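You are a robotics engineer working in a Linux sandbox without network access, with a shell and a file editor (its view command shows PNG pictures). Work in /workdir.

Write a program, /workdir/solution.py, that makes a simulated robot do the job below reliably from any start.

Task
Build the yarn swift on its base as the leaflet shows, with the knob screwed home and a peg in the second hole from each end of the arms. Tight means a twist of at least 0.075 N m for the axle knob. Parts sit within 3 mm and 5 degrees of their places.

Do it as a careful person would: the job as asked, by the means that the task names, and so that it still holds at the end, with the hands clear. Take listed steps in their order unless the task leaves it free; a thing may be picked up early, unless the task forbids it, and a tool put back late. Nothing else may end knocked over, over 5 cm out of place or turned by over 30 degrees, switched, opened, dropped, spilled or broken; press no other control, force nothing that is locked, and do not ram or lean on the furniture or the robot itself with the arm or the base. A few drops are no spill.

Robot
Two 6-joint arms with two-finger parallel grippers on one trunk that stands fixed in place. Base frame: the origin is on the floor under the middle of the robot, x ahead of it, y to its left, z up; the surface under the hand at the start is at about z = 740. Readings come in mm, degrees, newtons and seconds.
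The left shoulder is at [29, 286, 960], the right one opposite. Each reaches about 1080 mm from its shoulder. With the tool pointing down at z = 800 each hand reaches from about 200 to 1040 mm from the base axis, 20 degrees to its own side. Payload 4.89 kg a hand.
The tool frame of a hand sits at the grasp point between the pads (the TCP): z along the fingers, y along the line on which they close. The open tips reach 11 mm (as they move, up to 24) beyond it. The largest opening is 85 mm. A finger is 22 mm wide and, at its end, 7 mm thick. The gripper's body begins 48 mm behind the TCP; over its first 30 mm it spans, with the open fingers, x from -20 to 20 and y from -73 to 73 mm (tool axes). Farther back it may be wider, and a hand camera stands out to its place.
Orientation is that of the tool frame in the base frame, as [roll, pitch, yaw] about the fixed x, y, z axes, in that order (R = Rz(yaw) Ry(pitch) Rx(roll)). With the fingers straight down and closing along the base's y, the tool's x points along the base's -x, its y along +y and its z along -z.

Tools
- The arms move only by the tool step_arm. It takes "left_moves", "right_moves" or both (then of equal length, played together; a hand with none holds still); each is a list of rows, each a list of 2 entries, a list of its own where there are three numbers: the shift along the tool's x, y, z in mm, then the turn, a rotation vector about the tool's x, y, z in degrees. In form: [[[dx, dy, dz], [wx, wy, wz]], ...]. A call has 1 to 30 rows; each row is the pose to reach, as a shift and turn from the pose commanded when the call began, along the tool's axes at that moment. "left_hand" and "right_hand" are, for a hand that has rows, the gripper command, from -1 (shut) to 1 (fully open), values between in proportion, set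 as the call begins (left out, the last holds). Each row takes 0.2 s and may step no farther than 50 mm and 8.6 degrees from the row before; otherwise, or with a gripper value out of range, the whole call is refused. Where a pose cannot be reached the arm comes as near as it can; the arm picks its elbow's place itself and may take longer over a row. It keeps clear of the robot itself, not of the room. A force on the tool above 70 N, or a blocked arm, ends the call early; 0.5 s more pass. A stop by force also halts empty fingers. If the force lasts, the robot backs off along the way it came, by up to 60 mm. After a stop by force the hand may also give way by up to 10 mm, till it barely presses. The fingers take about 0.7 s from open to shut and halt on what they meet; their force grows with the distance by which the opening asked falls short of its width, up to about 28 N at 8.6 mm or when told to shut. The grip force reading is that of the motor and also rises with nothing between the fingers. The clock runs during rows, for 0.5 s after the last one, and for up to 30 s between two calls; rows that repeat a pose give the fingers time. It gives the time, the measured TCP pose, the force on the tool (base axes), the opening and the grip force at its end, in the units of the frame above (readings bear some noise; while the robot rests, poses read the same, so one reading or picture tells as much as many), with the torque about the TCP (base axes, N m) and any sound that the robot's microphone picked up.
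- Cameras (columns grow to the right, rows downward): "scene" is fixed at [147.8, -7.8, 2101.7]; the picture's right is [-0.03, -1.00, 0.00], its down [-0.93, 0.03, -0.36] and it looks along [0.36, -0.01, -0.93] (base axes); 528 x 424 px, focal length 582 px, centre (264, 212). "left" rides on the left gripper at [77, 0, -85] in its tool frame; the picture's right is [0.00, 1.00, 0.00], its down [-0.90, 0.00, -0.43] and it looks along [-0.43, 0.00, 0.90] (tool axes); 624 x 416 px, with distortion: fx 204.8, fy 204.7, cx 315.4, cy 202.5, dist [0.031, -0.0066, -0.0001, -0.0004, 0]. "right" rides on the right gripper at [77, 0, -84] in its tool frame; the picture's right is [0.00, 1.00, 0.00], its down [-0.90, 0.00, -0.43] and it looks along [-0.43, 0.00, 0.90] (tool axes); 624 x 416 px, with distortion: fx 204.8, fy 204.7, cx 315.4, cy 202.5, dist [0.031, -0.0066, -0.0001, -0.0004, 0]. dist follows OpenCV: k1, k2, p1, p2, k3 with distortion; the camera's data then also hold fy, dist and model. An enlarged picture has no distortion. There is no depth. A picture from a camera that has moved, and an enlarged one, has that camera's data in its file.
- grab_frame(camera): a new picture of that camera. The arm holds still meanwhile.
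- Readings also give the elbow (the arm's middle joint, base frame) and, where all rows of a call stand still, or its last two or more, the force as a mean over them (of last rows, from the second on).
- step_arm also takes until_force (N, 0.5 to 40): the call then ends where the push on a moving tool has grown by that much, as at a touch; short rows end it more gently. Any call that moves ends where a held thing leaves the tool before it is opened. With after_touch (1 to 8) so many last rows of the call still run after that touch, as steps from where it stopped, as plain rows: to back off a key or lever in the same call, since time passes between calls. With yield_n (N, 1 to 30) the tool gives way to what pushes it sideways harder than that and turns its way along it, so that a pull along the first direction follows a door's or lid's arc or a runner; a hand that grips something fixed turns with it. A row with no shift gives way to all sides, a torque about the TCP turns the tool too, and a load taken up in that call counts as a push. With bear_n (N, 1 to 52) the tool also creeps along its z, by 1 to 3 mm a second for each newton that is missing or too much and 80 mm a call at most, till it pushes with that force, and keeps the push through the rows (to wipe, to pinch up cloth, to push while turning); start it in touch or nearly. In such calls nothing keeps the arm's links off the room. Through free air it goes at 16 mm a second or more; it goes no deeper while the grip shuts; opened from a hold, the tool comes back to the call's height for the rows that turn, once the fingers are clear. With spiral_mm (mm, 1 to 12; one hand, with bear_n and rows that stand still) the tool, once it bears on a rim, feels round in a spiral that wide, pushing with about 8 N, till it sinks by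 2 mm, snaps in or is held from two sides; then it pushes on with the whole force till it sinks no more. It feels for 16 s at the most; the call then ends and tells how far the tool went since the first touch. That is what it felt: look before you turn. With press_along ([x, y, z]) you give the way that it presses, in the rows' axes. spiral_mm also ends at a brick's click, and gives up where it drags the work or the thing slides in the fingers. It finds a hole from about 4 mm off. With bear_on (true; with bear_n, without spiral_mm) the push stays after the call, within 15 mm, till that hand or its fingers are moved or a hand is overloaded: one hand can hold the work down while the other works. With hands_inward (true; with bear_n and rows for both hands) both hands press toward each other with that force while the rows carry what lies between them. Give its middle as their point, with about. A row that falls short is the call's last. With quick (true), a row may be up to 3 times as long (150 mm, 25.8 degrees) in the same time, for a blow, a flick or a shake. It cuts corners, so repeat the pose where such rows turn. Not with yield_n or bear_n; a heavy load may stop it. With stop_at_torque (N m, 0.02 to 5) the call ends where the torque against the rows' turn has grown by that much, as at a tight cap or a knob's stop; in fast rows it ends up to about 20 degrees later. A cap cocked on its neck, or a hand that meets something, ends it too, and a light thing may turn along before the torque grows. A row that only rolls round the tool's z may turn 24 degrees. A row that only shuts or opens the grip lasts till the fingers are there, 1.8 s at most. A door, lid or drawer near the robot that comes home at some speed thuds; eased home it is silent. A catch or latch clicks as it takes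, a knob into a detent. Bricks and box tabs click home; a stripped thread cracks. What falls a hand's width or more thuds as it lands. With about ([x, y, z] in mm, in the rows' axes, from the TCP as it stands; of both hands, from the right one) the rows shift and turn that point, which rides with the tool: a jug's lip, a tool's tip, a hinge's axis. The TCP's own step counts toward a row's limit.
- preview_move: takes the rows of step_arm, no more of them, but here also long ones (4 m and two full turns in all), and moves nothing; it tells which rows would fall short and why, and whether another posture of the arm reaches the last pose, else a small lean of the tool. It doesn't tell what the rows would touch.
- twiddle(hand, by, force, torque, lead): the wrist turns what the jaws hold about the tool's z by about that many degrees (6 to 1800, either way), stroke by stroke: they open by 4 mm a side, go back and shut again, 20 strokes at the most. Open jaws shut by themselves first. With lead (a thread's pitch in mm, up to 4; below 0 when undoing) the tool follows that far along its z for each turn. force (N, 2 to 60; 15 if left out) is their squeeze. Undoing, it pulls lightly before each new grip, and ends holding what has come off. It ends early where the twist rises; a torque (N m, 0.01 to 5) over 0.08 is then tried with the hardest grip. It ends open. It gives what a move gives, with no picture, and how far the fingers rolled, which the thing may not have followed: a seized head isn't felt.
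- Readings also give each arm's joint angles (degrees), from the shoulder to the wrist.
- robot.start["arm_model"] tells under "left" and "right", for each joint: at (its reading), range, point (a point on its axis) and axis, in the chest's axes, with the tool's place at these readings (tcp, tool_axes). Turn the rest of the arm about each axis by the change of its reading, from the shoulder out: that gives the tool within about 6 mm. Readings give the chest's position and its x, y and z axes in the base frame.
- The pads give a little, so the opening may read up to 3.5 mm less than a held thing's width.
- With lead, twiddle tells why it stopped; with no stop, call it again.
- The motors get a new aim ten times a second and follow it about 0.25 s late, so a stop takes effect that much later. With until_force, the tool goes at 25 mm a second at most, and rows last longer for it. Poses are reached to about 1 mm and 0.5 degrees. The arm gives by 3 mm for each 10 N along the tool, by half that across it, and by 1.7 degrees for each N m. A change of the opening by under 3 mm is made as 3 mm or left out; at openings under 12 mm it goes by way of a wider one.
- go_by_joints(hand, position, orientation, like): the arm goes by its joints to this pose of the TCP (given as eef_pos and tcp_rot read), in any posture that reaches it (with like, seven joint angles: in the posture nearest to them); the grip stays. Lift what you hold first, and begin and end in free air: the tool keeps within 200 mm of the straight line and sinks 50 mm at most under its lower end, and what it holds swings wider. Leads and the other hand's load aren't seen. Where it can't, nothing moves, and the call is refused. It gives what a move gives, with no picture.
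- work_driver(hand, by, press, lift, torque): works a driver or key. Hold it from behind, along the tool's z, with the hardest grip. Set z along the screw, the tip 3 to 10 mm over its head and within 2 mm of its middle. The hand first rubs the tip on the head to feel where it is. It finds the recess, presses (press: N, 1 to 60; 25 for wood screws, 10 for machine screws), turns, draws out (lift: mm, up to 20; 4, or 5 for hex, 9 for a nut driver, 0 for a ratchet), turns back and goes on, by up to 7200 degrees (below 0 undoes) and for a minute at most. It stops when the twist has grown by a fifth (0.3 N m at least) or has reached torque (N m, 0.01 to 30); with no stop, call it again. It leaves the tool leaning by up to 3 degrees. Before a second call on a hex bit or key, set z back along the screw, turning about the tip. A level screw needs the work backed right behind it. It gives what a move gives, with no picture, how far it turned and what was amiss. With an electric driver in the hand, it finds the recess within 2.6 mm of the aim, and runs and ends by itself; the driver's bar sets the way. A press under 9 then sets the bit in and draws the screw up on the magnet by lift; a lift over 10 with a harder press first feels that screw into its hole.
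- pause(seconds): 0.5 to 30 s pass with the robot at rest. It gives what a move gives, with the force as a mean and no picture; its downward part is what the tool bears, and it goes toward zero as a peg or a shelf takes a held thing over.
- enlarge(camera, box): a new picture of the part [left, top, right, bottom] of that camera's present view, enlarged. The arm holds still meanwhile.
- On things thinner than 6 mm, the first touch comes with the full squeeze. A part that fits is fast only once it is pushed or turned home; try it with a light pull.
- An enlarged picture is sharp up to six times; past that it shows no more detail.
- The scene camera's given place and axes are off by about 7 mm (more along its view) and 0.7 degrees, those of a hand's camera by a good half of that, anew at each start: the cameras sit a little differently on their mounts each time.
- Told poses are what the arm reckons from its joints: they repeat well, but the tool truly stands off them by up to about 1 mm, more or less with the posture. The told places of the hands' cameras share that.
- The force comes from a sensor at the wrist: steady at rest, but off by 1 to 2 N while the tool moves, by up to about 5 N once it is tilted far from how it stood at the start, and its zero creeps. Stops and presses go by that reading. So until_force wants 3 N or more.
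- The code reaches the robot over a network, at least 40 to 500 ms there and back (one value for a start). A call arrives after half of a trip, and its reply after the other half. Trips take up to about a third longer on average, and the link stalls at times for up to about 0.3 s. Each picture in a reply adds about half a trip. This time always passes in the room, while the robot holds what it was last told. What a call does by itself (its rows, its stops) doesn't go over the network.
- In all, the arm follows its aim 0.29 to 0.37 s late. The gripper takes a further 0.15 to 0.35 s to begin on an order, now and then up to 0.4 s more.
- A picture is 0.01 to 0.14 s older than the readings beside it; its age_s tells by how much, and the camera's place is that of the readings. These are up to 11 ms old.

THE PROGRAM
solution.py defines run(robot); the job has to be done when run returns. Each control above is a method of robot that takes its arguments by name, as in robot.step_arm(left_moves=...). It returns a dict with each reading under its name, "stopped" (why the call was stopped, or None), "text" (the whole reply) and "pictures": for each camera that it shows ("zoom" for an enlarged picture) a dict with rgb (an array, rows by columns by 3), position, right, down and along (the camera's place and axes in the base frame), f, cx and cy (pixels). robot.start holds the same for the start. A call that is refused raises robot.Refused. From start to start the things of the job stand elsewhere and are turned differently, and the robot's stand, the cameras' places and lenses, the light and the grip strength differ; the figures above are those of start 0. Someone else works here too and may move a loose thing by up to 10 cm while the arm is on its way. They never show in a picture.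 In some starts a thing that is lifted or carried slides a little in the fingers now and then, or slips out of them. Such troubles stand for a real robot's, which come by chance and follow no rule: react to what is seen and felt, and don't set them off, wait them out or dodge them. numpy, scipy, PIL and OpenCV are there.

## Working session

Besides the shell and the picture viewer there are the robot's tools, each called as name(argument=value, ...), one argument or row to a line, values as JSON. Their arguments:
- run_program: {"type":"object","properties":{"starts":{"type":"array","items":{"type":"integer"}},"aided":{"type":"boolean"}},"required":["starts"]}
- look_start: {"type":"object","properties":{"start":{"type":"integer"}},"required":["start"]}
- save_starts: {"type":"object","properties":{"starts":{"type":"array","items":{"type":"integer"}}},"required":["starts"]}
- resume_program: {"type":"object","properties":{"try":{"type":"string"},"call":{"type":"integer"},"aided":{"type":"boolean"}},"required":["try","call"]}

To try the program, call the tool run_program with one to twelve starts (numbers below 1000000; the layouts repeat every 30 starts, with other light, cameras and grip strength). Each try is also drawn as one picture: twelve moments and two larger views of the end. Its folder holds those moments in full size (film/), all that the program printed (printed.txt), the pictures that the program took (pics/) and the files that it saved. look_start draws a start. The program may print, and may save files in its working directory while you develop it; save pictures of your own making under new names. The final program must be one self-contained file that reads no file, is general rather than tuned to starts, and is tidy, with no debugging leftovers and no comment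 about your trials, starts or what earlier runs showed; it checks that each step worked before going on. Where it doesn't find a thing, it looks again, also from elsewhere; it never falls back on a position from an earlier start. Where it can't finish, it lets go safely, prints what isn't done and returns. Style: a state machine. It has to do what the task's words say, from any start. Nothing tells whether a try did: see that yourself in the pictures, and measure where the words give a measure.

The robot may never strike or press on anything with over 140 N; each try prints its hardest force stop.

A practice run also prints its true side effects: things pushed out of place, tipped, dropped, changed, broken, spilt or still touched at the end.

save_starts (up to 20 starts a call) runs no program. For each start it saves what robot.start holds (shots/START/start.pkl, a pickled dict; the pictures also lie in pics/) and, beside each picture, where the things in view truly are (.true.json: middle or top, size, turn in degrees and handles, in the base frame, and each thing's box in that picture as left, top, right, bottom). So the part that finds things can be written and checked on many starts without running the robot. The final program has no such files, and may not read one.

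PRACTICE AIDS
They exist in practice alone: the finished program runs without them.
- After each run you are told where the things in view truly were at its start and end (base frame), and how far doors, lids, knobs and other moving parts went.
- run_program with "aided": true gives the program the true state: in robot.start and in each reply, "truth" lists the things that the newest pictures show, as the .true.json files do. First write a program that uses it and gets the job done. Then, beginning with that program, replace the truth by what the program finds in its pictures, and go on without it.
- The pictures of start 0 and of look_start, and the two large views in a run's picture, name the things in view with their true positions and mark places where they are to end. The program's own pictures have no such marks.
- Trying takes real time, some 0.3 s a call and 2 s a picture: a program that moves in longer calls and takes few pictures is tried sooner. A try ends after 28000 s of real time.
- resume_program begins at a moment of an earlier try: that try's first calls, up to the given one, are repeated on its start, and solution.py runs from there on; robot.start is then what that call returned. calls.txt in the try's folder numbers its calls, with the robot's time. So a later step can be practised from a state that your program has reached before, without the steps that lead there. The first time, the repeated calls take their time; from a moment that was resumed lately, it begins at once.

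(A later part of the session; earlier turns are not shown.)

```bash
cd /workdir; cat src/c_find.py
```

```text
# ---------------------------------------------------------------- finding things

TABLE = 740.0
# Hues, as log ratios of red to green and of green to blue, and how widely they scatter.
COLOURS = {"base": (0.29, 0.22, 0.12), "foot": (0.31, 0.24, 0.12), "hub": (0.31, 0.24, 0.12), "arm": (0.18, 0.34, 0.11),
           "knob": (0.29, 1.05, 0.28), "peg": (0.52, 0.58, 0.14), "rest": (0.02, 0.05, 0.09),
           "arm tray": (0.14, 0.3, 0.12), "fittings tray": (0.14, 0.3, 0.12), "leaflet": (0.06, 0.08, 0.12)}

UPRIGHT, OVERTURNED, ON_SIDE, LYING, LEANING = np.eye(3), turn(X, 180), turn(X, 90), turn(Y, 90), turn(Y, -60)
# The ways a thing can lie, each with the turn after which it looks the same again (0: any turn).
USUAL_LIES = {"base": [(UPRIGHT, 180)], "foot": [(UPRIGHT, 180)], "hub": [(UPRIGHT, 0)], "knob": [(UPRIGHT, 0)],
              "arm": [(UPRIGHT, 180), (OVERTURNED, 180)], "peg": [], "rest": [(UPRIGHT, 0)],
              "arm tray": [(UPRIGHT, 180)], "fittings tray": [(UPRIGHT, 360)]}
ROLLED = [(turn(X, angle), 360) for angle in (45, 90, 135)]
FALLEN_LIES = {"foot": [(OVERTURNED, 180), *ROLLED], "hub": [(LYING, 180)], "arm": ROLLED,
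               "knob": [(OVERTURNED, 0), (turn(Y, 50), 360), (LYING, 360)], "peg": [(LYING, 360)], "rest": [(LYING, 180)]}
ASKEW = [turn(heading(angle), tilt) for tilt in (10, 20, 30) for angle in range(0, 360, 600 // tilt)]


def likeness(rgb, kind, cast):
    """How much each colour is like that of the kind, from 0 to 1; the brighter channels may be clipped."""
    red, green, blue = np.moveaxis(np.log(rgb + 10), -1, 0)
    warm, yellow = (float(part) for part in COLOURS[kind][:2] + cast)
    white = float(np.log(265))
    level = np.minimum(blue, white + 0.35 - warm - yellow)
    due_green, due_red = np.minimum(level + yellow, white), np.minimum(level + yellow + warm, white)
    miss = (red - green - due_red + due_green) ** 2 + (green - blue - due_green + level) ** 2
    return np.exp(-0.5 * miss / COLOURS[kind][2] ** 2)


def surface_colours(view, kind, pose, others=()):
    """The colours that a view shows where a supposed thing is."""
    skin = SHAPES[kind].skin
    points = pose(skin[::1 + len(skin) // 300] * 0.93)
    pixels = view.project(points[view.shows(points, others)])
    return view.sample(view.rgb, pixels[None])[0] if len(pixels) else np.zeros((0, 3))


def colour_match(views, kind, pose, others):
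    """The share of a supposed thing's visible surface that has its colour."""
    matches = [likeness(surface_colours(view, kind, pose, others), kind, view.cast) for view in views]
    return float(np.concatenate([[0], *matches]).mean())


def colour_cast(views, kind, pose):
    """How far the hue that the views give to a known thing is off its true one."""
    levels = np.log(np.concatenate([surface_colours(view, kind, pose) for view in views]) + 10)
    return np.median(-np.diff(levels), axis=0) - COLOURS[kind][:2]


class Template:
    """What a thing shows from straight above: edge points with their normals, and points of its face."""

    def __init__(self, shape, lie):
        eye = lie.T @ (3000 * Z)
        points, tangents = shape.outline(eye)
        seen = ~shape.hides(eye, points + 2.5 * unit(eye), -0.3)
        points, tangents = points[seen] @ lie.T, tangents[seen] @ lie.T
        level = np.abs(tangents[:, 2]) < 0.9
        pick = np.random.default_rng(0).permutation(np.flatnonzero(level))[:90]
        self.points, self.normals = points[pick] * FLAT, np.degrees(np.arctan2(tangents[pick, 0], -tangents[pick, 1]))
        self.height = float(np.median(points[pick, 2]))
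        self.depth = -float((shape.skin @ lie.T)[:, 2].min())
        self.radius = float(np.linalg.norm(self.points, axis=1).max())
        spots = np.random.default_rng(0).uniform(self.points.min(axis=0), self.points.max(axis=0), (200, 3)) - 200 * Z
        self.face = spots[shape.hides(eye, spots * [0.93, 0.93, 1] @ lie, -2.5)][:24] * FLAT * 0.9


class Plan:
    """A picture redrawn as the view from straight above of the level plane at a height."""

    PITCH, CELLS, BINS = 2.5, 400, 8

    @classmethod
    def corner_for(cls, view, height):
        sight = view.ray(view.centre)
        middle = view.camera.p + sight * min((height - view.camera.p[2]) / min(sight[2], -0.1), 450)
        return middle * FLAT - FLAT * cls.PITCH * cls.CELLS / 2 + height * Z

    @classmethod
    def redraw(cls, view, corner, fineness):
        lens = np.array([[view.f, 0, view.centre[0]], [0, view.f, view.centre[1]], [0, 0, 1]])
        pitch = cls.PITCH / fineness
        warp = lens @ view.camera.R.T @ np.column_stack([pitch * X, pitch * Y, corner - view.camera.p])
        return cv2.warpPerspective(view.rgb, warp, (fineness * cls.CELLS,) * 2, flags=cv2.INTER_LINEAR | cv2.WARP_INVERSE_MAP)

    @classmethod
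    def peaks(cls, scores, corner, least, count):
        """The highest peaks of a map of scores, as (point, cell)."""
        cells = zip(*np.nonzero((scores == cv2.dilate(scores, np.ones((11, 11)))) & (scores > least)))
        return [(corner + cls.PITCH * np.array([column, row, 0]), (row, column))
                for row, column in sorted(cells, key=lambda cell: -scores[cell])[:count]]

    @classmethod
    def gather(cls, layers, points):
        """For every cell: the mean of the layers at the given offsets from it."""
        n = cls.CELLS
        total = np.zeros((n, n), np.float32)
        for layer, (x, y) in zip(layers, np.rint(points[:, :2] / cls.PITCH).astype(int)):
            total[max(-y, 0):n - max(y, 0), max(-x, 0):n - max(x, 0)] += layer[max(y, 0):n + min(y, 0), max(x, 0):n + min(x, 0)]
        return total / len(points)

    def __init__(self, view, height, kind):
        self.corner = self.corner_for(view, height)
        rgb = self.redraw(view, self.corner, 2)
        tone = cv2.GaussianBlur(np.log(rgb + 40), (0, 0), 0.7)
        dx, dy = cv2.Sobel(tone, -1, 1, 0) / 8, cv2.Sobel(tone, -1, 0, 1) / 8
        xx, xy, yy = (np.einsum("ijk,ijk->ij", a, b) for a, b in ((dx, dx), (dx, dy), (dy, dy)))
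        energy = xx + yy + 1e-9
        strength = energy / (energy + 0.03 ** 2)
        self.edges = []
        for k in range(self.BINS):
            c, s = map(float, heading(180 * k / self.BINS)[:2])
            share = (c * c * xx + 2 * c * s * xy + s * s * yy) / energy
            self.edges.append(np.ascontiguousarray(cv2.dilate(strength * (share * share) ** 2, np.ones((3, 3)))[::2, ::2]))
        self.colour = likeness(rgb[::2, ::2], kind, view.cast)

    def matches(self, template, period, count):
        """The best places for the template, as (point, yaw)."""
        best, yaws = np.zeros((2, self.CELLS, self.CELLS), np.float32)
        for yaw in np.arange(0, max(period, 1), min(np.degrees(5 / template.radius), 12)):
            R = turn(Z, yaw).T
            bins = np.rint((template.normals + yaw) * self.BINS / 180).astype(int) % self.BINS
            score = self.gather([self.edges[k] for k in bins], template.points @ R)
            score *= 0.3 + 0.7 * self.gather(itertools.repeat(self.colour), template.face @ R)
            yaws[score > best] = yaw
            best = np.maximum(best, score)
        return [(point, yaws[cell]) for point, cell in self.peaks(best, self.corner, 0.22, count)]


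def guesses(view, kind, lies, floor, count):
    """Poses in which a thing of the kind may lie in the view, on a floor of about that height."""
    for lie, period in lies:
        template = Template(SHAPES[kind], lie)
        plan = Plan(view, floor + template.depth + template.height, kind)
        for point, yaw in plan.matches(template, period, count):
            yield Pose(point - template.height * Z, turn(Z, yaw) @ lie)


def standing_pegs(views, lies, floor, count):
    """Poses in which pegs may stand in holes at that height: lines that have their colour all the way up."""
    corner, heights = Plan.corner_for(views[0], floor + 39), np.linspace(-36, 52, 9)
    layers = [np.mean([likeness(Plan.redraw(view, corner + z * Z, 1), "peg", view.cast) for view in views], axis=0) for z in heights]
    layers = [cv2.GaussianBlur(layer, (0, 0), 1.5) - cv2.blur(layer, (21, 21)) for layer in layers]
    votes = np.array([Plan.gather(layers, np.outer(heights, lie[:, 2] / lie[2, 2])) for lie in lies])
    for point, (row, column) in Plan.peaks(votes.max(axis=0), corner, 0.12, count):
        lie = lies[votes[:, row, column].argmax()]
        yield Pose(point + 60 * (1 - lie[2, 2]) * lie[:, 2], lie)
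```

```bash
cd /workdir; cat src/d_hand.py src/e_world.py
```

```text
# ---------------------------------------------------------------- the hands

class Trouble(Exception):
    """A step did not go as planned."""


class NoWay(Trouble):
    """The hand cannot get where it is wanted, and has not set out."""


class Hand:
    """One arm with its gripper and camera. aim is the pose last commanded, pose the one measured."""

    ARM_SPAN, ARM_OFFSET, WRIST, TOOL, GIRTH = 817.0, 134.0, 100.0, 242.0, 70.0
    OPEN = 85.0

    def __init__(self, robot, name):
        start = robot.start
        self.robot, self.name, self.side = robot, name, 1 if name == "left" else -1
        chest = Pose(start["chest position"], np.transpose(start["chest axes"]))
        self.shoulder = chest(start["arm_model"][name]["point"][0])
        self.home = Pose([430, 520 * self.side, 1070], tool_down(0))
        self.mount, self.cast = Pose(), np.zeros(2)
        self.load = self.hold = None
        self.read(start)
        self.aim = self.pose
        picture = start["pictures"][name]
        self.eye = self.pose.inv() @ camera_pose(picture)
        self.f, self.centre, self.size = picture["f"], np.array([picture["cx"], picture["cy"]]), np.array(picture["rgb"].shape[1::-1])

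    def read(self, reply):
        R = Rotation.from_euler("xyz", reply[self.name + "_tcp_rot"], degrees=True).as_matrix()
        self.pose = Pose(reply[self.name + "_eef_pos"], R)
        self.opening = float(np.clip(reply[self.name + "_opening"], 0, self.OPEN))
        self.force = np.array(reply[self.name + "_ft_force"], float)
        return reply

    def wrist_joints(self, p, z):
        """For a tool at p pointing along z: the three joints of the wrist, from the hand to the forearm."""
        last = p - self.TOOL * z
        span = last - self.shoulder
        pan = bearing(span) + self.side * np.degrees(np.arcsin(self.ARM_OFFSET / max(norm(span[:2]), self.ARM_OFFSET)))
        across = heading(pan + 90)
        middle = last - self.WRIST * unit(np.cross(z, across))
        return last, middle, middle + self.side * self.ARM_OFFSET * across

    def wrist(self, tool):
        """Points along the middle of the wrist's links."""
        last, middle, first = self.wrist_joints(tool.p, tool.axis)
        return np.concatenate([np.linspace(last, middle, 4), np.linspace(middle, first, 7)])

    def wrist_axes(self, p, z):
        """For a tool at p pointing along z: the reach left in the arm, and the tool's x and y at zero roll."""
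        last, middle, first = self.wrist_joints(p, z)
        x = unit(middle - last)
        return self.ARM_SPAN - norm(first - self.shoulder), x, np.cross(z, x)

    def posture(self, pose):
        """The reach left in the arm and the roll of the last joint."""
        slack, x, y = self.wrist_axes(pose.p, pose.axis)
        return slack, bearing([pose.R[:, 0] @ x, pose.R[:, 0] @ y])

    def reaches(self, pose, spare):
        slack, roll = self.posture(pose)
        return slack > spare and abs(roll) < 172 - spare / 3

    def within_reach(self, pose):
        """The pose, lowered as far as the arm needs to reach it."""
        while self.posture(pose)[0] < 2 and pose.p[2] > TABLE:
            pose = pose.moved(-4 * Z)
        return pose

    def rolled(self, p, z, roll):
        _, x, y = self.wrist_axes(p, z)
        return Pose(p, np.column_stack([x, y, z]) @ turn(Z, roll))

    def way(self, a, b):
        """Poses from a to b on a straight line, rolling the way that the last joint allows."""
        rolls = self.posture(a)[1], self.posture(b)[1]
        count = max(norm(b.p - a.p) / 38, (abs(rolls[1] - rolls[0]) + angle_between(a.axis, b.axis)) / 7)
        return [self.rolled(a.p + t * (b.p - a.p), unit(a.axis + t * (b.axis - a.axis)), rolls[0] + t * (rolls[1] - rolls[0]))
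                for t in np.linspace(0, 1, int(count) + 2)]

    def follow(self, poses, step=40.0, opening=None, **options):
        """Moves through the poses. Returns why the move was stopped, or None."""
        path = [self.aim]
        for pose in poses:
            last = path[-1]
            shift, spin = pose.p - last.p, turn_of(pose.R @ last.R.T)
            count = int(max(norm(shift) / step, norm(spin) / 8.3)) + 1
            path += [Pose(last.p + t * shift, turn(spin, t) @ last.R) for t in np.arange(1, count + 1) / count]
        if opening is not None:
            options[self.name + "_hand"] = float(np.clip(2 * opening / self.OPEN - 1, -1, 1))
        path, stopped = path[1:], None
        while path and not stopped:
            rows = list(itertools.takewhile(lambda pose: norm(turn_of(self.aim.R.T @ pose.R)) < 160, path[:30]))
            path = path[len(rows):]
            options[self.name + "_moves"] = [[self.aim.local(p.p).tolist(), turn_of(self.aim.R.T @ p.R).tolist()] for p in rows]
            stopped = self.read(self.robot.step_arm(**options))["stopped"]
            self.aim = self.pose if stopped or "bear_n" in options else rows[-1]
        return stopped

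    def move(self, poses, step=40.0, opening=None):
        """Moves through free air, and lets the measured pose correct the reckoning of the aim."""
        stopped = self.follow([*poses, poses[-1], poses[-1]], step, opening)
        if stopped:
            raise Trouble(f"the {self.name} hand was stopped: {stopped}")
        shift, spin = self.pose.p - self.aim.p, turn_of(self.pose.R @ self.aim.R.T)
        trust = 1.0 if norm(shift) > 4 or norm(spin) > 1.5 else 0.35
        self.aim = Pose(self.aim.p + trust * shift, turn(spin, trust) @ self.aim.R)

    def settle_at(self, goal):
        """Goes to a pose as exactly as the joints allow. They stick in small moves, so each try takes a run-up."""
        aim = goal
        for _ in range(3):
            if self.follow([aim.moved(6 * Z + 5 * self.side * Y), aim.moved(6 * Z), aim, aim], 10):
                raise Trouble(f"the {self.name} hand was stopped over its goal")
            miss = goal.p - self.pose.p
            if norm(miss[:2]) < 0.35:
                break
            aim = aim.moved(miss)

    def set_opening(self, opening):
        self.follow([self.aim] * 2, opening=opening)
        before = np.inf
        while abs(self.opening - before) > 0.3:
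            before = self.opening
            self.read(self.robot.pause(seconds=0.5))

    def shut(self, width):
        self.set_opening(0)
        if abs(self.opening - width) > 4:
            raise Trouble(f"the fingers shut to {self.opening:.0f} mm on a part of {width} mm")

    def take(self, part, width):
        self.shut(width)
        self.load, self.hold = part, self.pose.inv() @ part.pose
        self.hold.p[1] = 0

    def let_go(self):
        """Opens the fingers, unless they are shut on nothing, and draws the hand back."""
        self.load = None
        if self.opening > 3:
            self.set_opening(min(max(self.opening + 16, 30), self.OPEN))
        self.move([self.aim.moved(-45 * self.aim.axis)], 15)

    def pixels(self, tool, points):
        q = (tool @ self.eye @ self.mount).local(points)
        return self.f * q[:, :2] / np.maximum(q[:, 2:], 20) + self.centre

    def sees(self, tool, points):
        """The share of the points that the camera has in view, past the fingers and the load, with the tool at a pose."""
        pixels, eye = self.pixels(tool, points), tool(self.eye.p)
        seen = ((pixels > 0) & (pixels < self.size)).all(axis=1)
        for shape, pose in ((gripper_shape(round(self.opening), False), tool), (self.load.shape, tool @ self.hold)):
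            seen &= ~shape.hides(pose.local(eye), pose.local(points), 3.0)
        return float(seen.mean())

    def photo(self, points=None):
        """A picture, enlarged to the given points if there are any."""
        if points is None:
            picture = self.robot.grab_frame(camera=self.name)["pictures"][self.name]
        else:
            pixels = np.clip(self.pixels(self.pose, points), 0, self.size)
            low, high = pixels.min(axis=0), pixels.max(axis=0)
            half = self.size / 2 * np.clip(((high - low + 30) / self.size).max(), 0.22, 0.95)
            middle = np.clip((low + high) / 2, half, self.size - half)
            box = [int(edge) for edge in (*(middle - half), *(middle + half))]
            picture = self.robot.enlarge(camera=self.name, box=box)["pictures"]["zoom"]
        self.pose = camera_pose(picture) @ self.eye.inv()
        view = View(picture, self.pose, self.opening, self.mount, self.cast)
        if self.load:
            view.blockers.append((self.load.shape, self.pose @ self.hold, 2.0))
        return view

    def viewpoint(self, point, distance, lean, roll, aside):
        """The pose from which the camera has the point above the fingers, aside degrees off its middle,
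        with the tool leaning outward by lean."""
        z = turn(np.cross(unit((point - self.shoulder) * FLAT), Z), lean) @ -Z
        R = self.rolled(point - 100 * z, z, roll).R
        sight = self.eye.R @ unit(np.array([np.tan(np.radians(aside)), -0.21, 1]))
        return Pose(point - R @ (distance * sight + self.eye.p), R)


# ---------------------------------------------------------------- the table and what is on it

COUNTS = {"foot": 1, "arm": 2, "hub": 1, "knob": 1, "peg": 4, "rest": 4, "arm tray": 1, "fittings tray": 1}
TRAY_LOADS = {"arm tray": ("foot", "arm"), "fittings tray": ("hub", "knob", "peg", "rest")}
TRAY_FLOOR, RACK = 8.0, 28.0
BARS = ("base", "foot", "arm")
ARM_MIDDLE = lap_bar(44, 32, 20, 33, 1, [(0, 4.5, 1)])


@functools.lru_cache(64)
def placed_skin(shape, pose):
    skin = pose(shape.skin)
    return skin, skin.min(axis=0), skin.max(axis=0)


class Thing:
    def __init__(self, kind, pose):
        self.kind, self.shape, self.pose = kind, SHAPES[kind], pose
        self.inspected = False

    @property
    def skin(self):
        return placed_skin(self.shape, self.pose)[0]


def overlap(a, b):
    """How deep two things reach into each other."""
    return -min(a.shape.distance(a.pose.local(b.skin)).min(), b.shape.distance(b.pose.local(a.skin)).min())


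def equivalents(kind, pose):
    """The poses in which a thing of the kind fills the same space."""
    if kind in BARS:
        return [pose, Pose(pose.p, pose.R @ turn(Z, 180))]
    axes = [pose.axis] + [-pose.axis] * (kind in ("hub", "rest"))
    level = turn(Z, bearing(pose.axis))
    return [Pose(pose.p, swing(Z, axis) @ level @ turn(Z, yaw)) for axis in axes if axis[2] > -0.7 or len(axes) == 1
            for yaw in range(0, 360, 15)]


def levelled(pose):
    """The pose with its steepest axis made plumb."""
    axis = pose.R[:, np.abs(pose.R[2]).argmax()]
    return Pose(pose.p, swing(axis, Z * np.sign(axis[2])) @ pose.R)


def tipped(thing):
    """A thing's supposed pose, that pose tipped a little to each side, and for a fallen peg end for end."""
    pose = thing.pose
    along = unit(pose.R[:, 0] * FLAT) if thing.kind in BARS else heading(bearing(pose.axis))
    tips = ((along, 14), (np.cross(Z, along), 3)) if thing.kind in BARS else ((along, 20), (np.cross(Z, along), 20))
    poses = [pose] + [Pose(pose.p, turn(axis, side * angle) @ pose.R) for axis, angle in tips for side in (-1, 1)]
    if thing.kind == "peg" and pose.axis[2] < 0.9:
        poses += [pose @ Pose(z * Z, R) for z in (-15, 0, 15) for R in (UPRIGHT, OVERTURNED)]
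    return poses


def fit_resting(views, kind, guess, reach, others=()):
    """Fits a thing that rests somewhere: level, unless the views speak for a tilt."""
    shape = SHAPES[kind]
    fit = fit_pose(views, shape, guess, [reach] * 3 + [8, 8, 6], reach, others)
    if angle_between(fit.pose.R[2], levelled(fit.pose).R[2]) < 9:
        level = fit_pose(views, shape, levelled(fit.pose), [3, 3, 3, 0.2, 0.2, 3], 2.5, others)
        fit = level if level.score > fit.score - 0.025 else fit
    return fit


def fit_either_way_up(views, guess, reach, others=()):
    """Fits an arm; only its middle tells which way the notch opens."""
    fits = [fit_resting(views, "arm", pose, reach, others) for pose in (guess, guess @ Pose(R=OVERTURNED))]
    return max(fits, key=lambda fit: fit.score + fit_pose(views, ARM_MIDDLE, fit.pose, [0.2] * 6, 1.0, others).score)


def fit_thing(views, kind, guess, reach, others=()):
    return fit_either_way_up(views, guess, reach, others) if kind == "arm" else fit_resting(views, kind, guess, reach, others)


class Grip:
    """A way to hold a part: the tool's pose in the part's frame, the part's width and how much it is disliked."""

    def __init__(self, tool, width, cost=0.0):
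        self.tool, self.width, self.cost = tool, width, cost


def tip_grip(point, width, cost, tilt, edge, face=UPRIGHT, depth=0.0):
    """The grip that has the point between the finger tips, by edge off their middle and by depth behind their end."""
    R = tool_down(0, tilt)
    return Grip(Pose(R=face.T) @ Pose(np.array(point) - R @ [edge, 0, finger_reach(width) - depth], R), width, cost)


def bar_grips(width, height, depth, offset):
    """On any face, beside the middle, so that the axle passes the palm; best with the bore on the camera's side."""
    return [tip_grip([side * x, 0, high / 2 - depth + shallow + abs(tilt) / 12], wide,
                     (x - offset) / 20 + (side < 0) * 0.6 + abs(tilt) / 25 + shallow / 2, tilt, -6 * np.sign(tilt), face)
            for face, wide, high in ((UPRIGHT, width, height), (OVERTURNED, width, height), (ON_SIDE, height, width))
            for side in (1, -1) for x in (offset, offset + 15, offset + 35) for tilt, shallow in ((0, 0), (-20, 0), (20, 0), (0, 7))]


def round_grips(width, z, tilts, lying):
    """At the height z from above; a part that lies on its side, slantwise or straight down at the heights in lying."""
    return ([tip_grip([0, 0, z + abs(tilt) / 12], width, cost, tilt, -6 * np.sign(tilt)) for tilt, cost in tilts]
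            + [tip_grip([0, 0, lying[0]], width, abs(tilt) / 15, tilt, 4 * np.sign(tilt)) for tilt in (-45, 45, -135, 135)]
            + [tip_grip([0, 0, z], width, 5, tilt, 0, depth=4.5) for tilt in (-90, 90) for z in lying])


GRIPS = {
    "foot": bar_grips(45, 24, 18, 42),
    "arm": bar_grips(32, 20, 16, 40),
    "hub": round_grips(48, -4.5, [(0, 0), (-25, 0.8)], [-6]),
    "knob": round_grips(32, -4, [(0, 0)], [-3]),
    "peg": round_grips(14, 30, [(0, 0), (-20, 0.6), (-35, 1.0), (-48, 1.4)], [30, 0, -15, 15, -32, 45])
    + [tip_grip([0, 0, -50], 8, 6, tilt, 0, depth=4.5) for tilt in (-90, 90)],
    "rest": round_grips(38, -4, [(30, 0), (-30, 0.3), (42, 0.6), (-42, 0.9)], [-4]),
}


class World:
    """The things found so far, and the room that they leave to the hands."""

    def __init__(self):
        self.things, self.table = [], TABLE

    def of_kind(self, kind):
        return [thing for thing in self.things if thing.kind == kind]

    def near(self, point, *but):
        """Shapes and poses of the things that may hide something at the point."""
        return [(t.shape, t.pose) for t in self.things if t not in but and (norm(t.pose.p - point) < 330 or t.kind == "leaflet")]

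    def gap(self, points, but=(), girth=0.0):
        """The least room around balls at the points. The table and the trays may be passed closer than other things."""
        least = 4 * (points[:, 2].min() - girth - self.table)
        for thing in self.things:
            if thing not in but:
                _, low, high = placed_skin(thing.shape, thing.pose)
                close = ((points > low - girth - 30) & (points < high + girth + 30)).all(axis=1)
                if close.any():
                    distance = thing.shape.distance(thing.pose.local(points[close])).min() - girth
                    least = min(least, distance * 4 if "tray" in thing.kind else distance - 6 * (thing.kind == "leaflet"))
        return least

    def covered(self, part):
        """Whether a bar lies or hangs over the part."""
        points = np.concatenate([part.skin + rise * Z for rise in (35, 50, 65, 80)])
        bars = [thing for thing in self.things if thing.kind in ("foot", "arm") and thing is not part]
        return any(bar.shape.distance(bar.pose.local(points)).min() < 7 for bar in bars)

    def room(self, hand, tool):
        """The least room around the hand, its wrist and its load with the tool at a pose."""
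        points = tool(gripper_shape(round(hand.opening)).skin)
        if hand.load:
            points = np.concatenate([points, (tool @ hand.hold)(hand.load.shape.skin)])
        return min(self.gap(points, [hand.load]), self.gap(hand.wrist(tool), [hand.load], hand.GIRTH))

    def stand(self, hand, poses, grip, part, rise=60.0, margin=14.0, play=1.5):
        """For a part at any of the poses: the best place for the tool, as (cost, tool, opening around the part).
        The arm must reach it, and the place that much higher, with a margin; the hand must have that much play."""
        ranked = []
        for pose in poses:
            tool = pose @ grip.tool
            lean = angle_between(tool.axis, -Z)
            if lean < 66 - 0.7 * margin and hand.reaches(tool, margin) and hand.reaches(tool.moved(rise * Z), margin):
                slack, roll = hand.posture(tool.moved(rise * Z))
                ranked.append(((roll / 160) ** 2 + lean / 60 + max(0, 50 - slack) / 30, tool))
        best = (np.inf, None, None)
        for cost, tool in sorted(ranked, key=lambda option: option[0]):
            for spare, penalty in ((18, 0), (9, 0.8)):
                if cost + penalty < best[0]:
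                    opening = min(round(grip.width + spare), 85) if grip.width else 0
                    points = np.concatenate([tool(gripper_shape(opening).skin), tool(gripper_shape(round(grip.width)).skin),
                                             tool.moved(-40 * tool.axis)(gripper_shape(opening).skin),
                                             tool.moved(-45 * tool.axis + 30 * Z)(gripper_shape(opening).skin)])
                    gap = min(self.gap(points, [part]), self.gap(hand.wrist(tool), [part], hand.GIRTH))
                    total = cost + penalty + max(0, 9 - gap) / 4
                    if gap > play and total < best[0]:
                        best = (total, tool, opening)
        return best

    def fingertips(self, hand, thing, point, yaws, tilt=0.0):
        """The best place for the tool with its shut finger tips at a point on or beside the thing, or None."""
        poses = [Pose(point, turn(Z, yaw)) for yaw in yaws]
        return self.stand(hand, poses, tip_grip([0, 0, 0], 0, 0, tilt, -11 * np.sign(tilt)), thing, 45)[1]

    def pushes(self, part):
        """Ways to push a part, as (heading, start of the finger tips, their shift, the part after it), roomiest first.
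        A round part is pushed through its middle; a long one slantwise at an end, which swings that end out."""
        pose, skin = part.pose, part.skin
        ways = [(angle, 0, 0) for angle in range(0, 360, 30)]
        if part.kind in (*BARS, "peg"):
            along = bearing(pose.axis if part.kind == "peg" else pose.R[:, 0])
            ways = [(along + end, side * veer, side * aside) for end in (0, 180) for side in (-1, 1) for veer, aside in ((50, 20), (28, -9))]
        pushes = []
        for (angle, veer, aside), height in itertools.product(ways, (5.5, 13.5)):
            lever, shift = heading(angle) * ((skin - pose.p) @ heading(angle)).min(), 46 * heading(angle + veer)
            spin = 0.75 * np.cross(lever, shift) / (lever @ lever)
            after = Thing(part.kind, Pose(pose.p + shift - np.cross(spin, lever), turn(spin, np.degrees(1)) @ pose.R))
            start = (pose.p + lever - 19 * heading(angle + aside)) * FLAT + (skin[:, 2].min() + height) * Z
            if start[2] < skin[:, 2].max() - 5:
                pushes.append((angle, start, shift, after))
        return sorted(pushes, key=lambda push: -self.gap(push[3].skin + 5 * Z, [part]))

    def push(self, hands, part, loose):
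        """A (hand, tool, shift, the part after it) by which the finger tips push a part to where it can be taken, or None.
        Other loose parts may be pushed along."""
        fallback = None
        for tilt, (angle, start, shift, after), hand in itertools.product((0, -35), self.pushes(part), hands):
            tool = self.fingertips(hand, part, start, angle + np.arange(0, 360, 90), tilt)
            if tool and self.gap(tool.moved(shift)(gripper_shape(0).skin), loose) > 2 and hand.reaches(tool.moved(shift + 45 * Z), 5):
                fallback = fallback or (hand, tool, shift, after)
                if any(self.stand(hand, equivalents(part.kind, after.pose), grip, part)[1] for grip in GRIPS[part.kind]):
                    return hand, tool, shift, after
        return fallback

    def free_spots(self, part, lie, near):
        """Poses in which the part could be laid down between the trays' far ends and off their rims, nearest first."""
        trays = [thing for thing in self.things if "tray" in thing.kind]
        corners = np.concatenate([thing.skin for thing in trays + self.of_kind("base")])
        low, high = corners.min(axis=0), corners.max(axis=0)
        height = self.table - (part.shape.skin @ lie.T)[:, 2].min()
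        places = [np.array([x, y, height]) for x in np.arange(low[0], high[0], 35) for y in np.arange(low[1], high[1], 35)]
        for place in sorted(places, key=lambda place: norm(place - near)):
            for yaw in (0,) if lie is UPRIGHT and part.kind not in BARS else (0, 90, 180, 270):
                pose = Pose(place, turn(Z, yaw) @ lie)
                skin = pose(part.shape.skin)
                rims = np.array([(np.abs(tray.pose.local(skin)) - tray.shape.boxes[0][1])[:, :2].max(axis=1) for tray in trays])
                floor = TRAY_FLOOR * (rims < 0).any()
                if (skin.min(axis=0) > low)[:2].all() and (np.abs(rims) > 24).all():
                    if self.gap(np.concatenate([skin + (floor + rise) * Z for rise in (10, 50, 90)]), [part]) > 27:
                        yield pose.moved(floor * Z)

    def detect(self, views, kind, lies, floor):
        """Things of the kind that the views show on a floor of that height over the table, as (quality, thing)."""
        poses = [pose for view in views for pose in guesses(view, kind, lies, self.table + floor, COUNTS[kind] + 2)]
        if kind == "peg":
            poses += standing_pegs(views, [UPRIGHT], self.table + max(floor, RACK), 8)
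            poses += standing_pegs(views, ASKEW, self.table + floor, 5) if floor >= RACK else []
        found = []
        for n, guess in enumerate(poses):
            if any(norm(guess.p - pose.p) < 4 and norm(turn_of(guess.R @ pose.R.T)) < 4 for pose in poses[:n]):
                continue
            others = self.near(guess.p)
            fit = fit_thing(views, kind, guess, 5, others)
            colour = colour_match(views, kind, fit.pose, others)
            quality = fit.score * (1 + colour) / 2
            if quality > 0.33 and colour > 0.35 and fit.points > 30:
                thing = Thing(kind, fit.pose)
                found.append((quality + self.load_share(thing), thing))
        return found

    def find_leaflet(self, views, behind):
        """Takes in the leaflet, which faces the robot from near that point, so that the hands keep off it."""
        fits = [fit_pose(views, SHAPES["leaflet"], guess, [12, 12, 0.3, 0.2, 0.2, 4], 8) for view in views
                for guess in guesses(view, "leaflet", [(turn(Z, -35) @ LEANING, 70)], self.table - 3, 12)
                if norm(guess.p - behind) < 150]
        fit = max(fits, key=lambda fit: fit.score ** 2 * fit.points, default=None)
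        if fit and fit.score > 0.5:
            self.things.append(Thing("leaflet", fit.pose))

    def load_share(self, tray):
        """For a tray: the share of the parts that belong on it that lie on it."""
        parts = [thing for thing in self.things if thing.kind in TRAY_LOADS.get(tray.kind, ())]
        return sum(tray.shape.hides(2000 * Z, tray.pose.local([part.pose.p - 200 * Z]), 0)[0] for part in parts) / max(len(parts), 1)

    def allows(self, thing):
        """Whether a thing can be where it is supposed: held up, and in the way of no other."""
        rivals = [other for other in self.things if "tray" in other.kind or "tray" not in thing.kind]
        lowest = thing.skin[:, 2].min() - self.table
        held_up = -5 < lowest < 18 or lowest > 0 and any(overlap(thing, other) > -6 for other in rivals)
        return held_up and not any(self.clash(thing, other) for other in rivals)

    @staticmethod
    def clash(a, b):
        kinds = {a.kind, b.kind}
        if a.kind == b.kind and norm((a.pose.p - b.pose.p) * (FLAT if a.kind == "peg" else 1)) < 12:
            return True
        if b.kind == "base" and norm((a.pose.p - b.pose.p)[:2]) < 4:
            return a.kind == "foot" and abs(wrap(a.pose.yaw - b.pose.yaw, 180)) < 20 and a.pose.p[2] < b.pose.p[2] + 12
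        if "peg" in kinds and kinds & {"arm", "rest", "fittings tray"} and min(abs(a.pose.axis[2]), abs(b.pose.axis[2])) > 0.8:
            return False
        return overlap(a, b) > (2.5 if "tray" in a.kind else 4.5)

    def missing(self):
        return [kind for kind, count in COUNTS.items() if "tray" not in kind and len(self.of_kind(kind)) < count]

    def take_stock(self, view_sets):
        """Looks through sets of views for the things as they are laid out, and takes in the best of each kind."""
        for kind, count in COUNTS.items():
            found = [item for views in view_sets for item in self.detect(views, kind, USUAL_LIES[kind], 6 * ("tray" not in kind))]
            for _, thing in sorted(found, key=lambda item: -item[0]):
                if len(self.of_kind(kind)) < count and self.allows(thing):
                    self.things.append(thing)

    def suspects(self, views, kind):
        """Where the views suggest a thing of the kind, however it lies and on whatever, best first."""
        found = [item for floor in (4, RACK, 79) for item in self.detect(views, kind, USUAL_LIES[kind] + FALLEN_LIES[kind], floor)]
        things = [thing for _, thing in sorted(found, key=lambda item: -item[0]) if self.allows(thing)]
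        return [thing for n, thing in enumerate(things) if all(norm(thing.pose.p - other.pose.p) > 3 for other in things[:n])]
```

```bash
cd /workdir; head -n 330 src/f_job.py
```

```text
# ---------------------------------------------------------------- the job

STEPS = ([("cross foot", "foot"), ("hub", "hub"), ("lower arm", "arm"), ("upper arm", "arm"), ("knob", "knob")]
         + [(f"peg {n}", "peg") for n in range(1, 5)] + [(f"yarn rest {n}", "rest") for n in range(1, 5)])
FOOT, HUB, LOWER_ARM, UPPER_ARM, KNOB, FIRST_PEG, FIRST_REST, DONE = 0, 1, 2, 3, 4, 5, 9, 13
ARM_ANGLE = 45.0
PEG_HOLE = ARM_HOLES[-2]
KNOB_TWIST, KNOB_PITCH, KNOB_TRAVEL = 0.12, 1.25, 9.0
HOLD_DOWN = 12.0
MOST_ROUNDS = 24
SEEN, CLEARLY_SEEN = 0.42, 0.54
GUIDE_SPREAD = {"base": [3, 3, 1.5, 0.2, 0.2, 2], "arm": [3, 3, 1.5, 0.7, 0.7, 2], "peg": [3, 3, 1, 1.5, 1.5, 1]}


class Job:
    """The state machine. Each state is a method that returns the next one."""

    def __init__(self, robot):
        self.robot = robot
        self.hands = [Hand(robot, "left"), Hand(robot, "right")]
        self.hand = self.hands[0]
        self.world = World()
        self.helper = self.base = self.part = self.grip = self.tool = self.swivel = self.shove = None
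        self.built, self.holes = {}, []
        self.surveyed = self.relay = False
        self.rounds = collections.Counter()

    def run(self):
        """Whatever goes wrong in a state leads to recover, and too many rounds in a step to give_up."""
        state = self.survey
        while state:
            self.rounds[self.step, state.__name__] += 1
            if self.rounds[self.step, state.__name__] > MOST_ROUNDS and state != self.give_up:
                state = self.give_up
            try:
                state = state()
            except Exception as trouble:
                print(f"{self.step_name}: {trouble}")
                state = self.recover if state != self.give_up else None

    @property
    def step(self):
        return next(step for step in range(DONE + 1) if step not in self.built)

    @property
    def step_name(self):
        return STEPS[self.step][0] if self.step < DONE else "last look"

    # ------------------------------------------------------------ moving and looking

    @property
    def other_hand(self):
        return self.hands[self.hand is self.hands[0]]

    def use(self, hand):
        if hand is not self.hand:
            self.travel(self.hand.home)
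            self.hand = hand

    def dismiss_helper(self):
        helper, self.helper = self.helper, None
        if helper:
            helper.aim = helper.pose
            helper.let_go()
            self.travel(helper.home, hand=helper)

    def nearest_hand(self, point):
        return min(self.hands, key=lambda hand: norm(point - hand.shoulder))

    def travel(self, goal, opening=None, hand=None):
        """Takes a hand, usually the working one, to the goal, as high over the things on the way as is needed."""
        hand = hand or self.hand
        start = hand.aim
        best = (-np.inf, None)
        for height in np.arange(min(start.p[2], goal.p[2], 1139), 1140, 15):
            way = hand.way(*(pose.moved(max(height - pose.p[2], 0) * Z) for pose in (start, goal)))
            way = [hand.within_reach(pose) for pose in way] if best[1] else way
            room = min(self.world.room(hand, pose) for pose in way)
            if room > best[0]:
                best = (room, way)
            if room > 14:
                break
        if best[0] < 2:
            raise NoWay("there is no free way for the hand")
        way = best[1]
        rise = [way[0]] * 2 if way[0].p[2] > start.p[2] + 1 else []
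        sink = [way[-1]] * 2 if way[-1].p[2] > goal.p[2] + 1 else []
        hand.move([*rise, *way[1:-1], *sink, goal], opening=opening)

    def touch(self, hand, tool):
        """Sets the shut finger tips down on what lies under them with the tool at about that pose."""
        self.travel(tool.moved(25 * Z), 0, hand)
        hand.set_opening(0)
        if not hand.follow([tool.moved(-12 * Z)], 1.5, until_force=4):
            raise Trouble("the finger tips feel nothing")

    def view_from(self, point, distance, asides=(-16, 16), rolls=(0, 45, -45, 90, -90, 135, -135), leans=(0, 18, 36)):
        """Poses with a view of the point that the working hand can take."""
        hand = self.hand
        now = hand.posture(hand.aim)[1]
        for farther, lean, roll in itertools.product((0, 50, 110, 180), leans, sorted(rolls, key=lambda r: abs(r - now))):
            poses = [hand.viewpoint(point, distance + farther, lean, roll, aside) for aside in asides]
            if all(hand.reaches(pose, 12) and self.world.room(hand, pose) > 20 for pose in poses):
                return sorted(poses, key=lambda pose: norm(pose.p - hand.aim.p))
        return []

    def look(self, poses, points):
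        views = []
        for pose in poses:
            self.travel(pose)
            views.append(self.hand.photo(points))
        if not views:
            raise NoWay("there is no place to look from")
        return views

    def look_at(self, thing):
        skin = thing.skin - thing.pose.p
        return self.look(self.view_from(thing.pose.p, 165 + 0.3 * norm(np.ptp(skin, axis=0))), thing.pose.p + 1.15 * skin)

    def look_around(self, place, points=None):
        """Two views from high over a place, of the table round it or enlarged to the points."""
        place = place * FLAT + (self.world.table + 20) * Z
        corners = place + np.array([[x, y, 0] for x in (-210, 210) for y in (-210, 210)])
        return self.look(self.view_from(place, 350, (-12, 12), rolls=(0,)), corners if points is None else points)

    def refit(self, thing, views, spread=None, reach=4.0, guesses=(), least=SEEN):
        """Measures a thing anew in the views, within a spread if it is known how it rests. Tells whether it is there."""
        others = self.world.near(thing.pose.p, thing, self.hand.load)
        fits = [fit_thing(views, thing.kind, guess, reach, others) if spread is None else
                fit_pose(views, thing.shape, guess, spread, reach, others) for guess in guesses or [thing.pose]]
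        fit = max(fits, key=lambda fit: fit.score * (fit.points > 20))
        if fit.score < least or fit.points <= 20:
            return False
        axle = self.base.pose.p
        angle = bearing(fit.pose.p - axle) - bearing(thing.pose.p - axle) if thing.kind == "peg" else fit.pose.yaw - thing.pose.yaw
        shift = self.about_axle(angle).moved((fit.pose.p - axle) * (thing is self.base))
        for rider in self.riders(thing):
            rider.pose = shift @ rider.pose
        thing.pose = fit.pose
        return True

    def refit_built(self, thing, views):
        return self.refit(thing, views, GUIDE_SPREAD[thing.kind], guesses=[levelled(thing.pose)])

    @property
    def rotor(self):
        """The built parts that turn about the axle."""
        return [part for part in self.built.values() if part.kind in ("arm", "peg", "rest")]

    def riders(self, thing):
        """The built parts that move when the thing does."""
        if thing is self.base:
            return list(self.built.values())
        return self.rotor if thing in self.rotor and thing.kind != "rest" else []

    def about_axle(self, angle):
        return Pose(self.base.pose.p, turn(Z, angle)) @ Pose(-self.base.pose.p)

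    def find_again(self, thing, views, floor, period):
        """Measures a built bar that may have moved far; of headings that look alike it keeps the nearest."""
        found = [Pose(guess.p, turn(Z, wrap(guess.yaw - thing.pose.yaw, period)) @ levelled(thing.pose).R)
                 for guess in guesses(views[0], thing.kind, [(UPRIGHT, 180)], self.world.table + floor, 3)]
        if thing is not self.base:
            found = [Pose(thing.pose.p, pose.R) for pose in found]
        found += [self.about_axle(angle) @ levelled(thing.pose) for angle in (0, -6, 6, -12, 12, -18, 18)]
        spread = np.array(GUIDE_SPREAD[thing.kind]) * [2, 2, 1, 1, 1, 1]
        return self.refit(thing, views, spread, 6, found) and self.refit_built(thing, views)

    def measure_hold(self):
        """Measures where the load sits in the fingers; it may have slid."""
        hand, shape = self.hand, self.hand.load.shape
        near = shape.skin[np.linalg.norm(hand.hold(shape.skin), axis=1) < 125]
        view = hand.photo((hand.pose @ hand.hold)(1.25 * near))
        view.blockers.pop()
        pads = hand.pose @ Pose((finger_reach(hand.opening) - 10) * Z)
        believed = hand.pose @ hand.hold
        steady = fit_pose([view], shape, believed, [0.4, 1, 0.5, 0.4, 0.4, 0.4], 2.0, frame=pads)
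        sideways, spread = (0, -7, 7), [5, 1.5, 5, 1, 8, 1]
        if hand.load.kind == "peg":
            # Its outline hardly tells how far a peg is from the camera, so it keeps its place across the pads.
            pads, sideways, spread = Pose(pads.p, believed.R), (0,), [0.4, 1, 6, 1, 8, 1]
            pads.R = swing(hand.pose.axis, -believed.axis) @ hand.pose.R
        slides = [pads @ Pose([x, 0, z], turn(Y, pitch)) for x in sideways for z in (0, -5, 5, 10) for pitch in (0, -7, 7)]
        slid = max((fit_pose([view], shape, slide @ pads.inv() @ believed, spread, 4.0, frame=slide) for slide in slides),
                   key=lambda fit: fit.score)
        doubt = 0.025 + 0.004 * norm(slid.pose(believed.local(pads.p)) - pads.p)
        fit = slid if slid.score > steady.score + doubt else steady
        if fit.score < SEEN:
            raise Trouble("the part is not seen where it should be in the fingers")
        hand.hold = hand.pose.inv() @ fit.pose

    # ------------------------------------------------------------ where the parts go

    def seat(self, step):
        """The pose in which the part of a step ends, the thing that guides it there, and how far it slides on that."""
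        base = Pose(self.base.pose(70 * Z) * FLAT + (self.world.table + 12) * Z, turn(Z, self.base.pose.yaw))
        if step >= FIRST_REST:
            peg = self.built[step - 4]
            return Pose(peg.pose(-32 * Z) * FLAT + base(74 * Z) * Z, peg.pose.R), peg, 95
        if step >= FIRST_PEG:
            arm, x = self.holes[step - FIRST_PEG]
            return Pose(arm.pose(x * X) * FLAT + base(106 * Z) * Z), arm, 17
        if step == UPPER_ARM:
            return Pose(base(57 * Z), turn(Z, self.built[LOWER_ARM].pose.yaw + 90) @ OVERTURNED), self.base, 33
        height, yaw, slide = {FOOT: (0, 90, 92), HUB: (29.5, 0, 68), LOWER_ARM: (57, ARM_ANGLE, 33), KNOB: (78, 0, 12)}[step]
        return base @ Pose(height * Z, turn(Z, yaw)), self.base, slide

    def trust_seats(self):
        """Puts the built parts at the heights of their seats, which are known better than views tell them."""
        for step, part in self.built.items():
            pose = part.pose if part.kind == "peg" else levelled(part.pose)
            part.pose = Pose(pose.p * FLAT + self.seat(step)[0].p * Z, pose.R)

    def loose(self, *kinds):
        return [thing for thing in self.world.things if thing.kind in kinds and thing not in self.built.values()]

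    def neighbours(self, part):
        """The loose parts within a finger's reach of a part, nearest first."""
        return sorted((other for other in self.loose(*GRIPS) if overlap(part, other) > -22), key=lambda other: -overlap(part, other))

    def forget(self, parts):
        self.world.things = [thing for thing in self.world.things if thing not in parts]

    def plan(self, hands, parts):
        """The best (hand, part, grip) to take one of the parts straight to the present step's seat, or None."""
        seat, _, slide = self.seat(self.step)
        kind = parts[0].kind
        parts = [part for part in parts if not self.world.covered(part)]
        least, best = np.inf, None
        for hand, grip in itertools.product(hands, GRIPS[kind][:1] if kind == "knob" else GRIPS[kind]):
            if parts and grip.cost < least:
                put = grip.cost + self.world.stand(hand, equivalents(kind, seat), grip, parts[0], slide + 22, margin=9, play=0.3)[0]
                for part in parts:
                    cost = put + norm(part.pose.p - hand.shoulder) / 300
                    if cost < least:
                        cost += self.world.stand(hand, equivalents(kind, part.pose), grip, part)[0]
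                        if cost < least:
                            least, best = cost, (hand, part, grip)
        return best

    def wrong_face(self, part, tool):
        """Whether a bar is held by another face than the one that ends on top; tool is in the bar's frame."""
        return part.kind in BARS and tool.axis[2] * (-1 if self.step == UPPER_ARM else 1) > -0.5

    def plan_relay(self, hands, part):
        """A (hand, part, grip) to take a part to the other hand, or to a spot from which it is easier to go on, or None."""
        if self.world.covered(part):
            return None
        options = [(grip.cost + self.world.stand(hand, equivalents(part.kind, part.pose), grip, part)[0], hand, grip)
                   for hand in hands for grip in GRIPS[part.kind]]
        for cost, hand, grip in sorted(options, key=lambda option: option[0])[:8]:
            if cost < np.inf and (self.wrong_face(part, grip.tool) or self.relay_spot(hand, part, grip, 14)):
                return hand, part, grip
        return None

    def relay_spot(self, hand, part, grip, margin):
        """A pose of the tool that lays the part down where a hand can take it to its seat, or at least set it upright."""
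        seat, before = self.seat(self.step)[0], part.pose
        upright = [] if part.kind == "peg" else [OVERTURNED if self.step == UPPER_ARM else UPRIGHT]
        held_from_top = grip.tool.axis[2] < -0.5
        lying = [] if part.kind in BARS or (upright and held_from_top) else [LYING]
        near = (seat.p + before.p) / 2
        try:
            for lie in upright + lying:
                spots = (spot for spot in self.world.free_spots(part, lie, near) if norm(spot.p - before.p) > 20)
                for part.pose in itertools.islice(spots, 80):
                    tool = self.world.stand(hand, equivalents(part.kind, part.pose), grip, part, 120, margin, margin / 9)[1]
                    if tool and (self.can_right(part) if upright and lie is LYING else self.plan(self.hands, [part])):
                        return tool
            return None
        finally:
            part.pose = before

    def can_right(self, part):
        """Whether a hand can take a part that lies on its side slantwise from its top."""
        return any(self.world.stand(hand, equivalents(part.kind, part.pose), grip, part, margin=20, play=2.2)[1]
                   for hand in self.hands for grip in GRIPS[part.kind] if grip.tool.axis[2] < -0.5)

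    def tool_at_seat(self):
        """Where the tool is when the load, as it is held, is seated; close to the pose chosen before, if there is one."""
        hand = self.hand
        seat, _, slide = self.seat(self.step)
        poses = equivalents(self.part.kind, seat)
        if self.tool is None:
            centred = Grip(hand.hold.moved(-hand.hold.p * Y).inv(), self.grip.width)
            return self.world.stand(hand, poses, centred, self.part, slide + 20, margin=3, play=-1.2)[1]
        return min((pose @ hand.hold.inv() for pose in poses), key=lambda tool: norm(turn_of(tool.R @ self.tool.R.T)))

    # ------------------------------------------------------------ states: taking stock

    def survey(self):
        """Finds the base and the leaflet behind it, and calibrates both cameras on the base."""
        left, right = self.hands
        self.use(left)
        self.travel(right.home, Hand.OPEN, right)
        self.find_base()
        behind = self.base.pose.p + 220 * X
        self.world.find_leaflet(self.look_around(behind - 70 * X, behind + [[-90, -330, 0], [90, 330, 0]]), behind)
        self.use(right)
        if not self.calibrate(self.base):
            raise Trouble("the second camera does not see the base")
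        self.surveyed = True
        return self.take_stock

    def take_stock(self):
        """Looks over the table on either side of the base for the loose parts, as if none were known."""
        view_sets = []
        for hand in reversed(self.hands):
            self.use(hand)
            view_sets.append(self.look_around(self.base.pose.p + 320 * hand.side * Y))
        self.forget(self.loose(*GRIPS))
        self.world.take_stock(view_sets)
        return self.choose

    def find_base(self):
        for x, y in ((700, 0), (600, 0), (820, 0), (700, 250), (700, -200)):
            views = self.look(self.view_from(np.array([x, y, TABLE]), 380, (0,), rolls=(0,)), None)
            fits = [fit_pose(views, SHAPES["base"], guess, [8, 8, 8, 1, 1, 4], 6)
                    for guess in guesses(views[0], "base", USUAL_LIES["base"], TABLE, 3)]
            for fit in sorted(fits, key=lambda fit: -fit.score)[:2]:
                self.base = Thing("base", fit.pose)
                self.world.things = [self.base]
                if fit.score > 0.35 and self.calibrate(self.base):
                    return
        raise Trouble("the base is not found")

    def calibrate(self, base):
        """Fits the working hand's camera mount, and with it the base, to views from several sides, far and near.
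```

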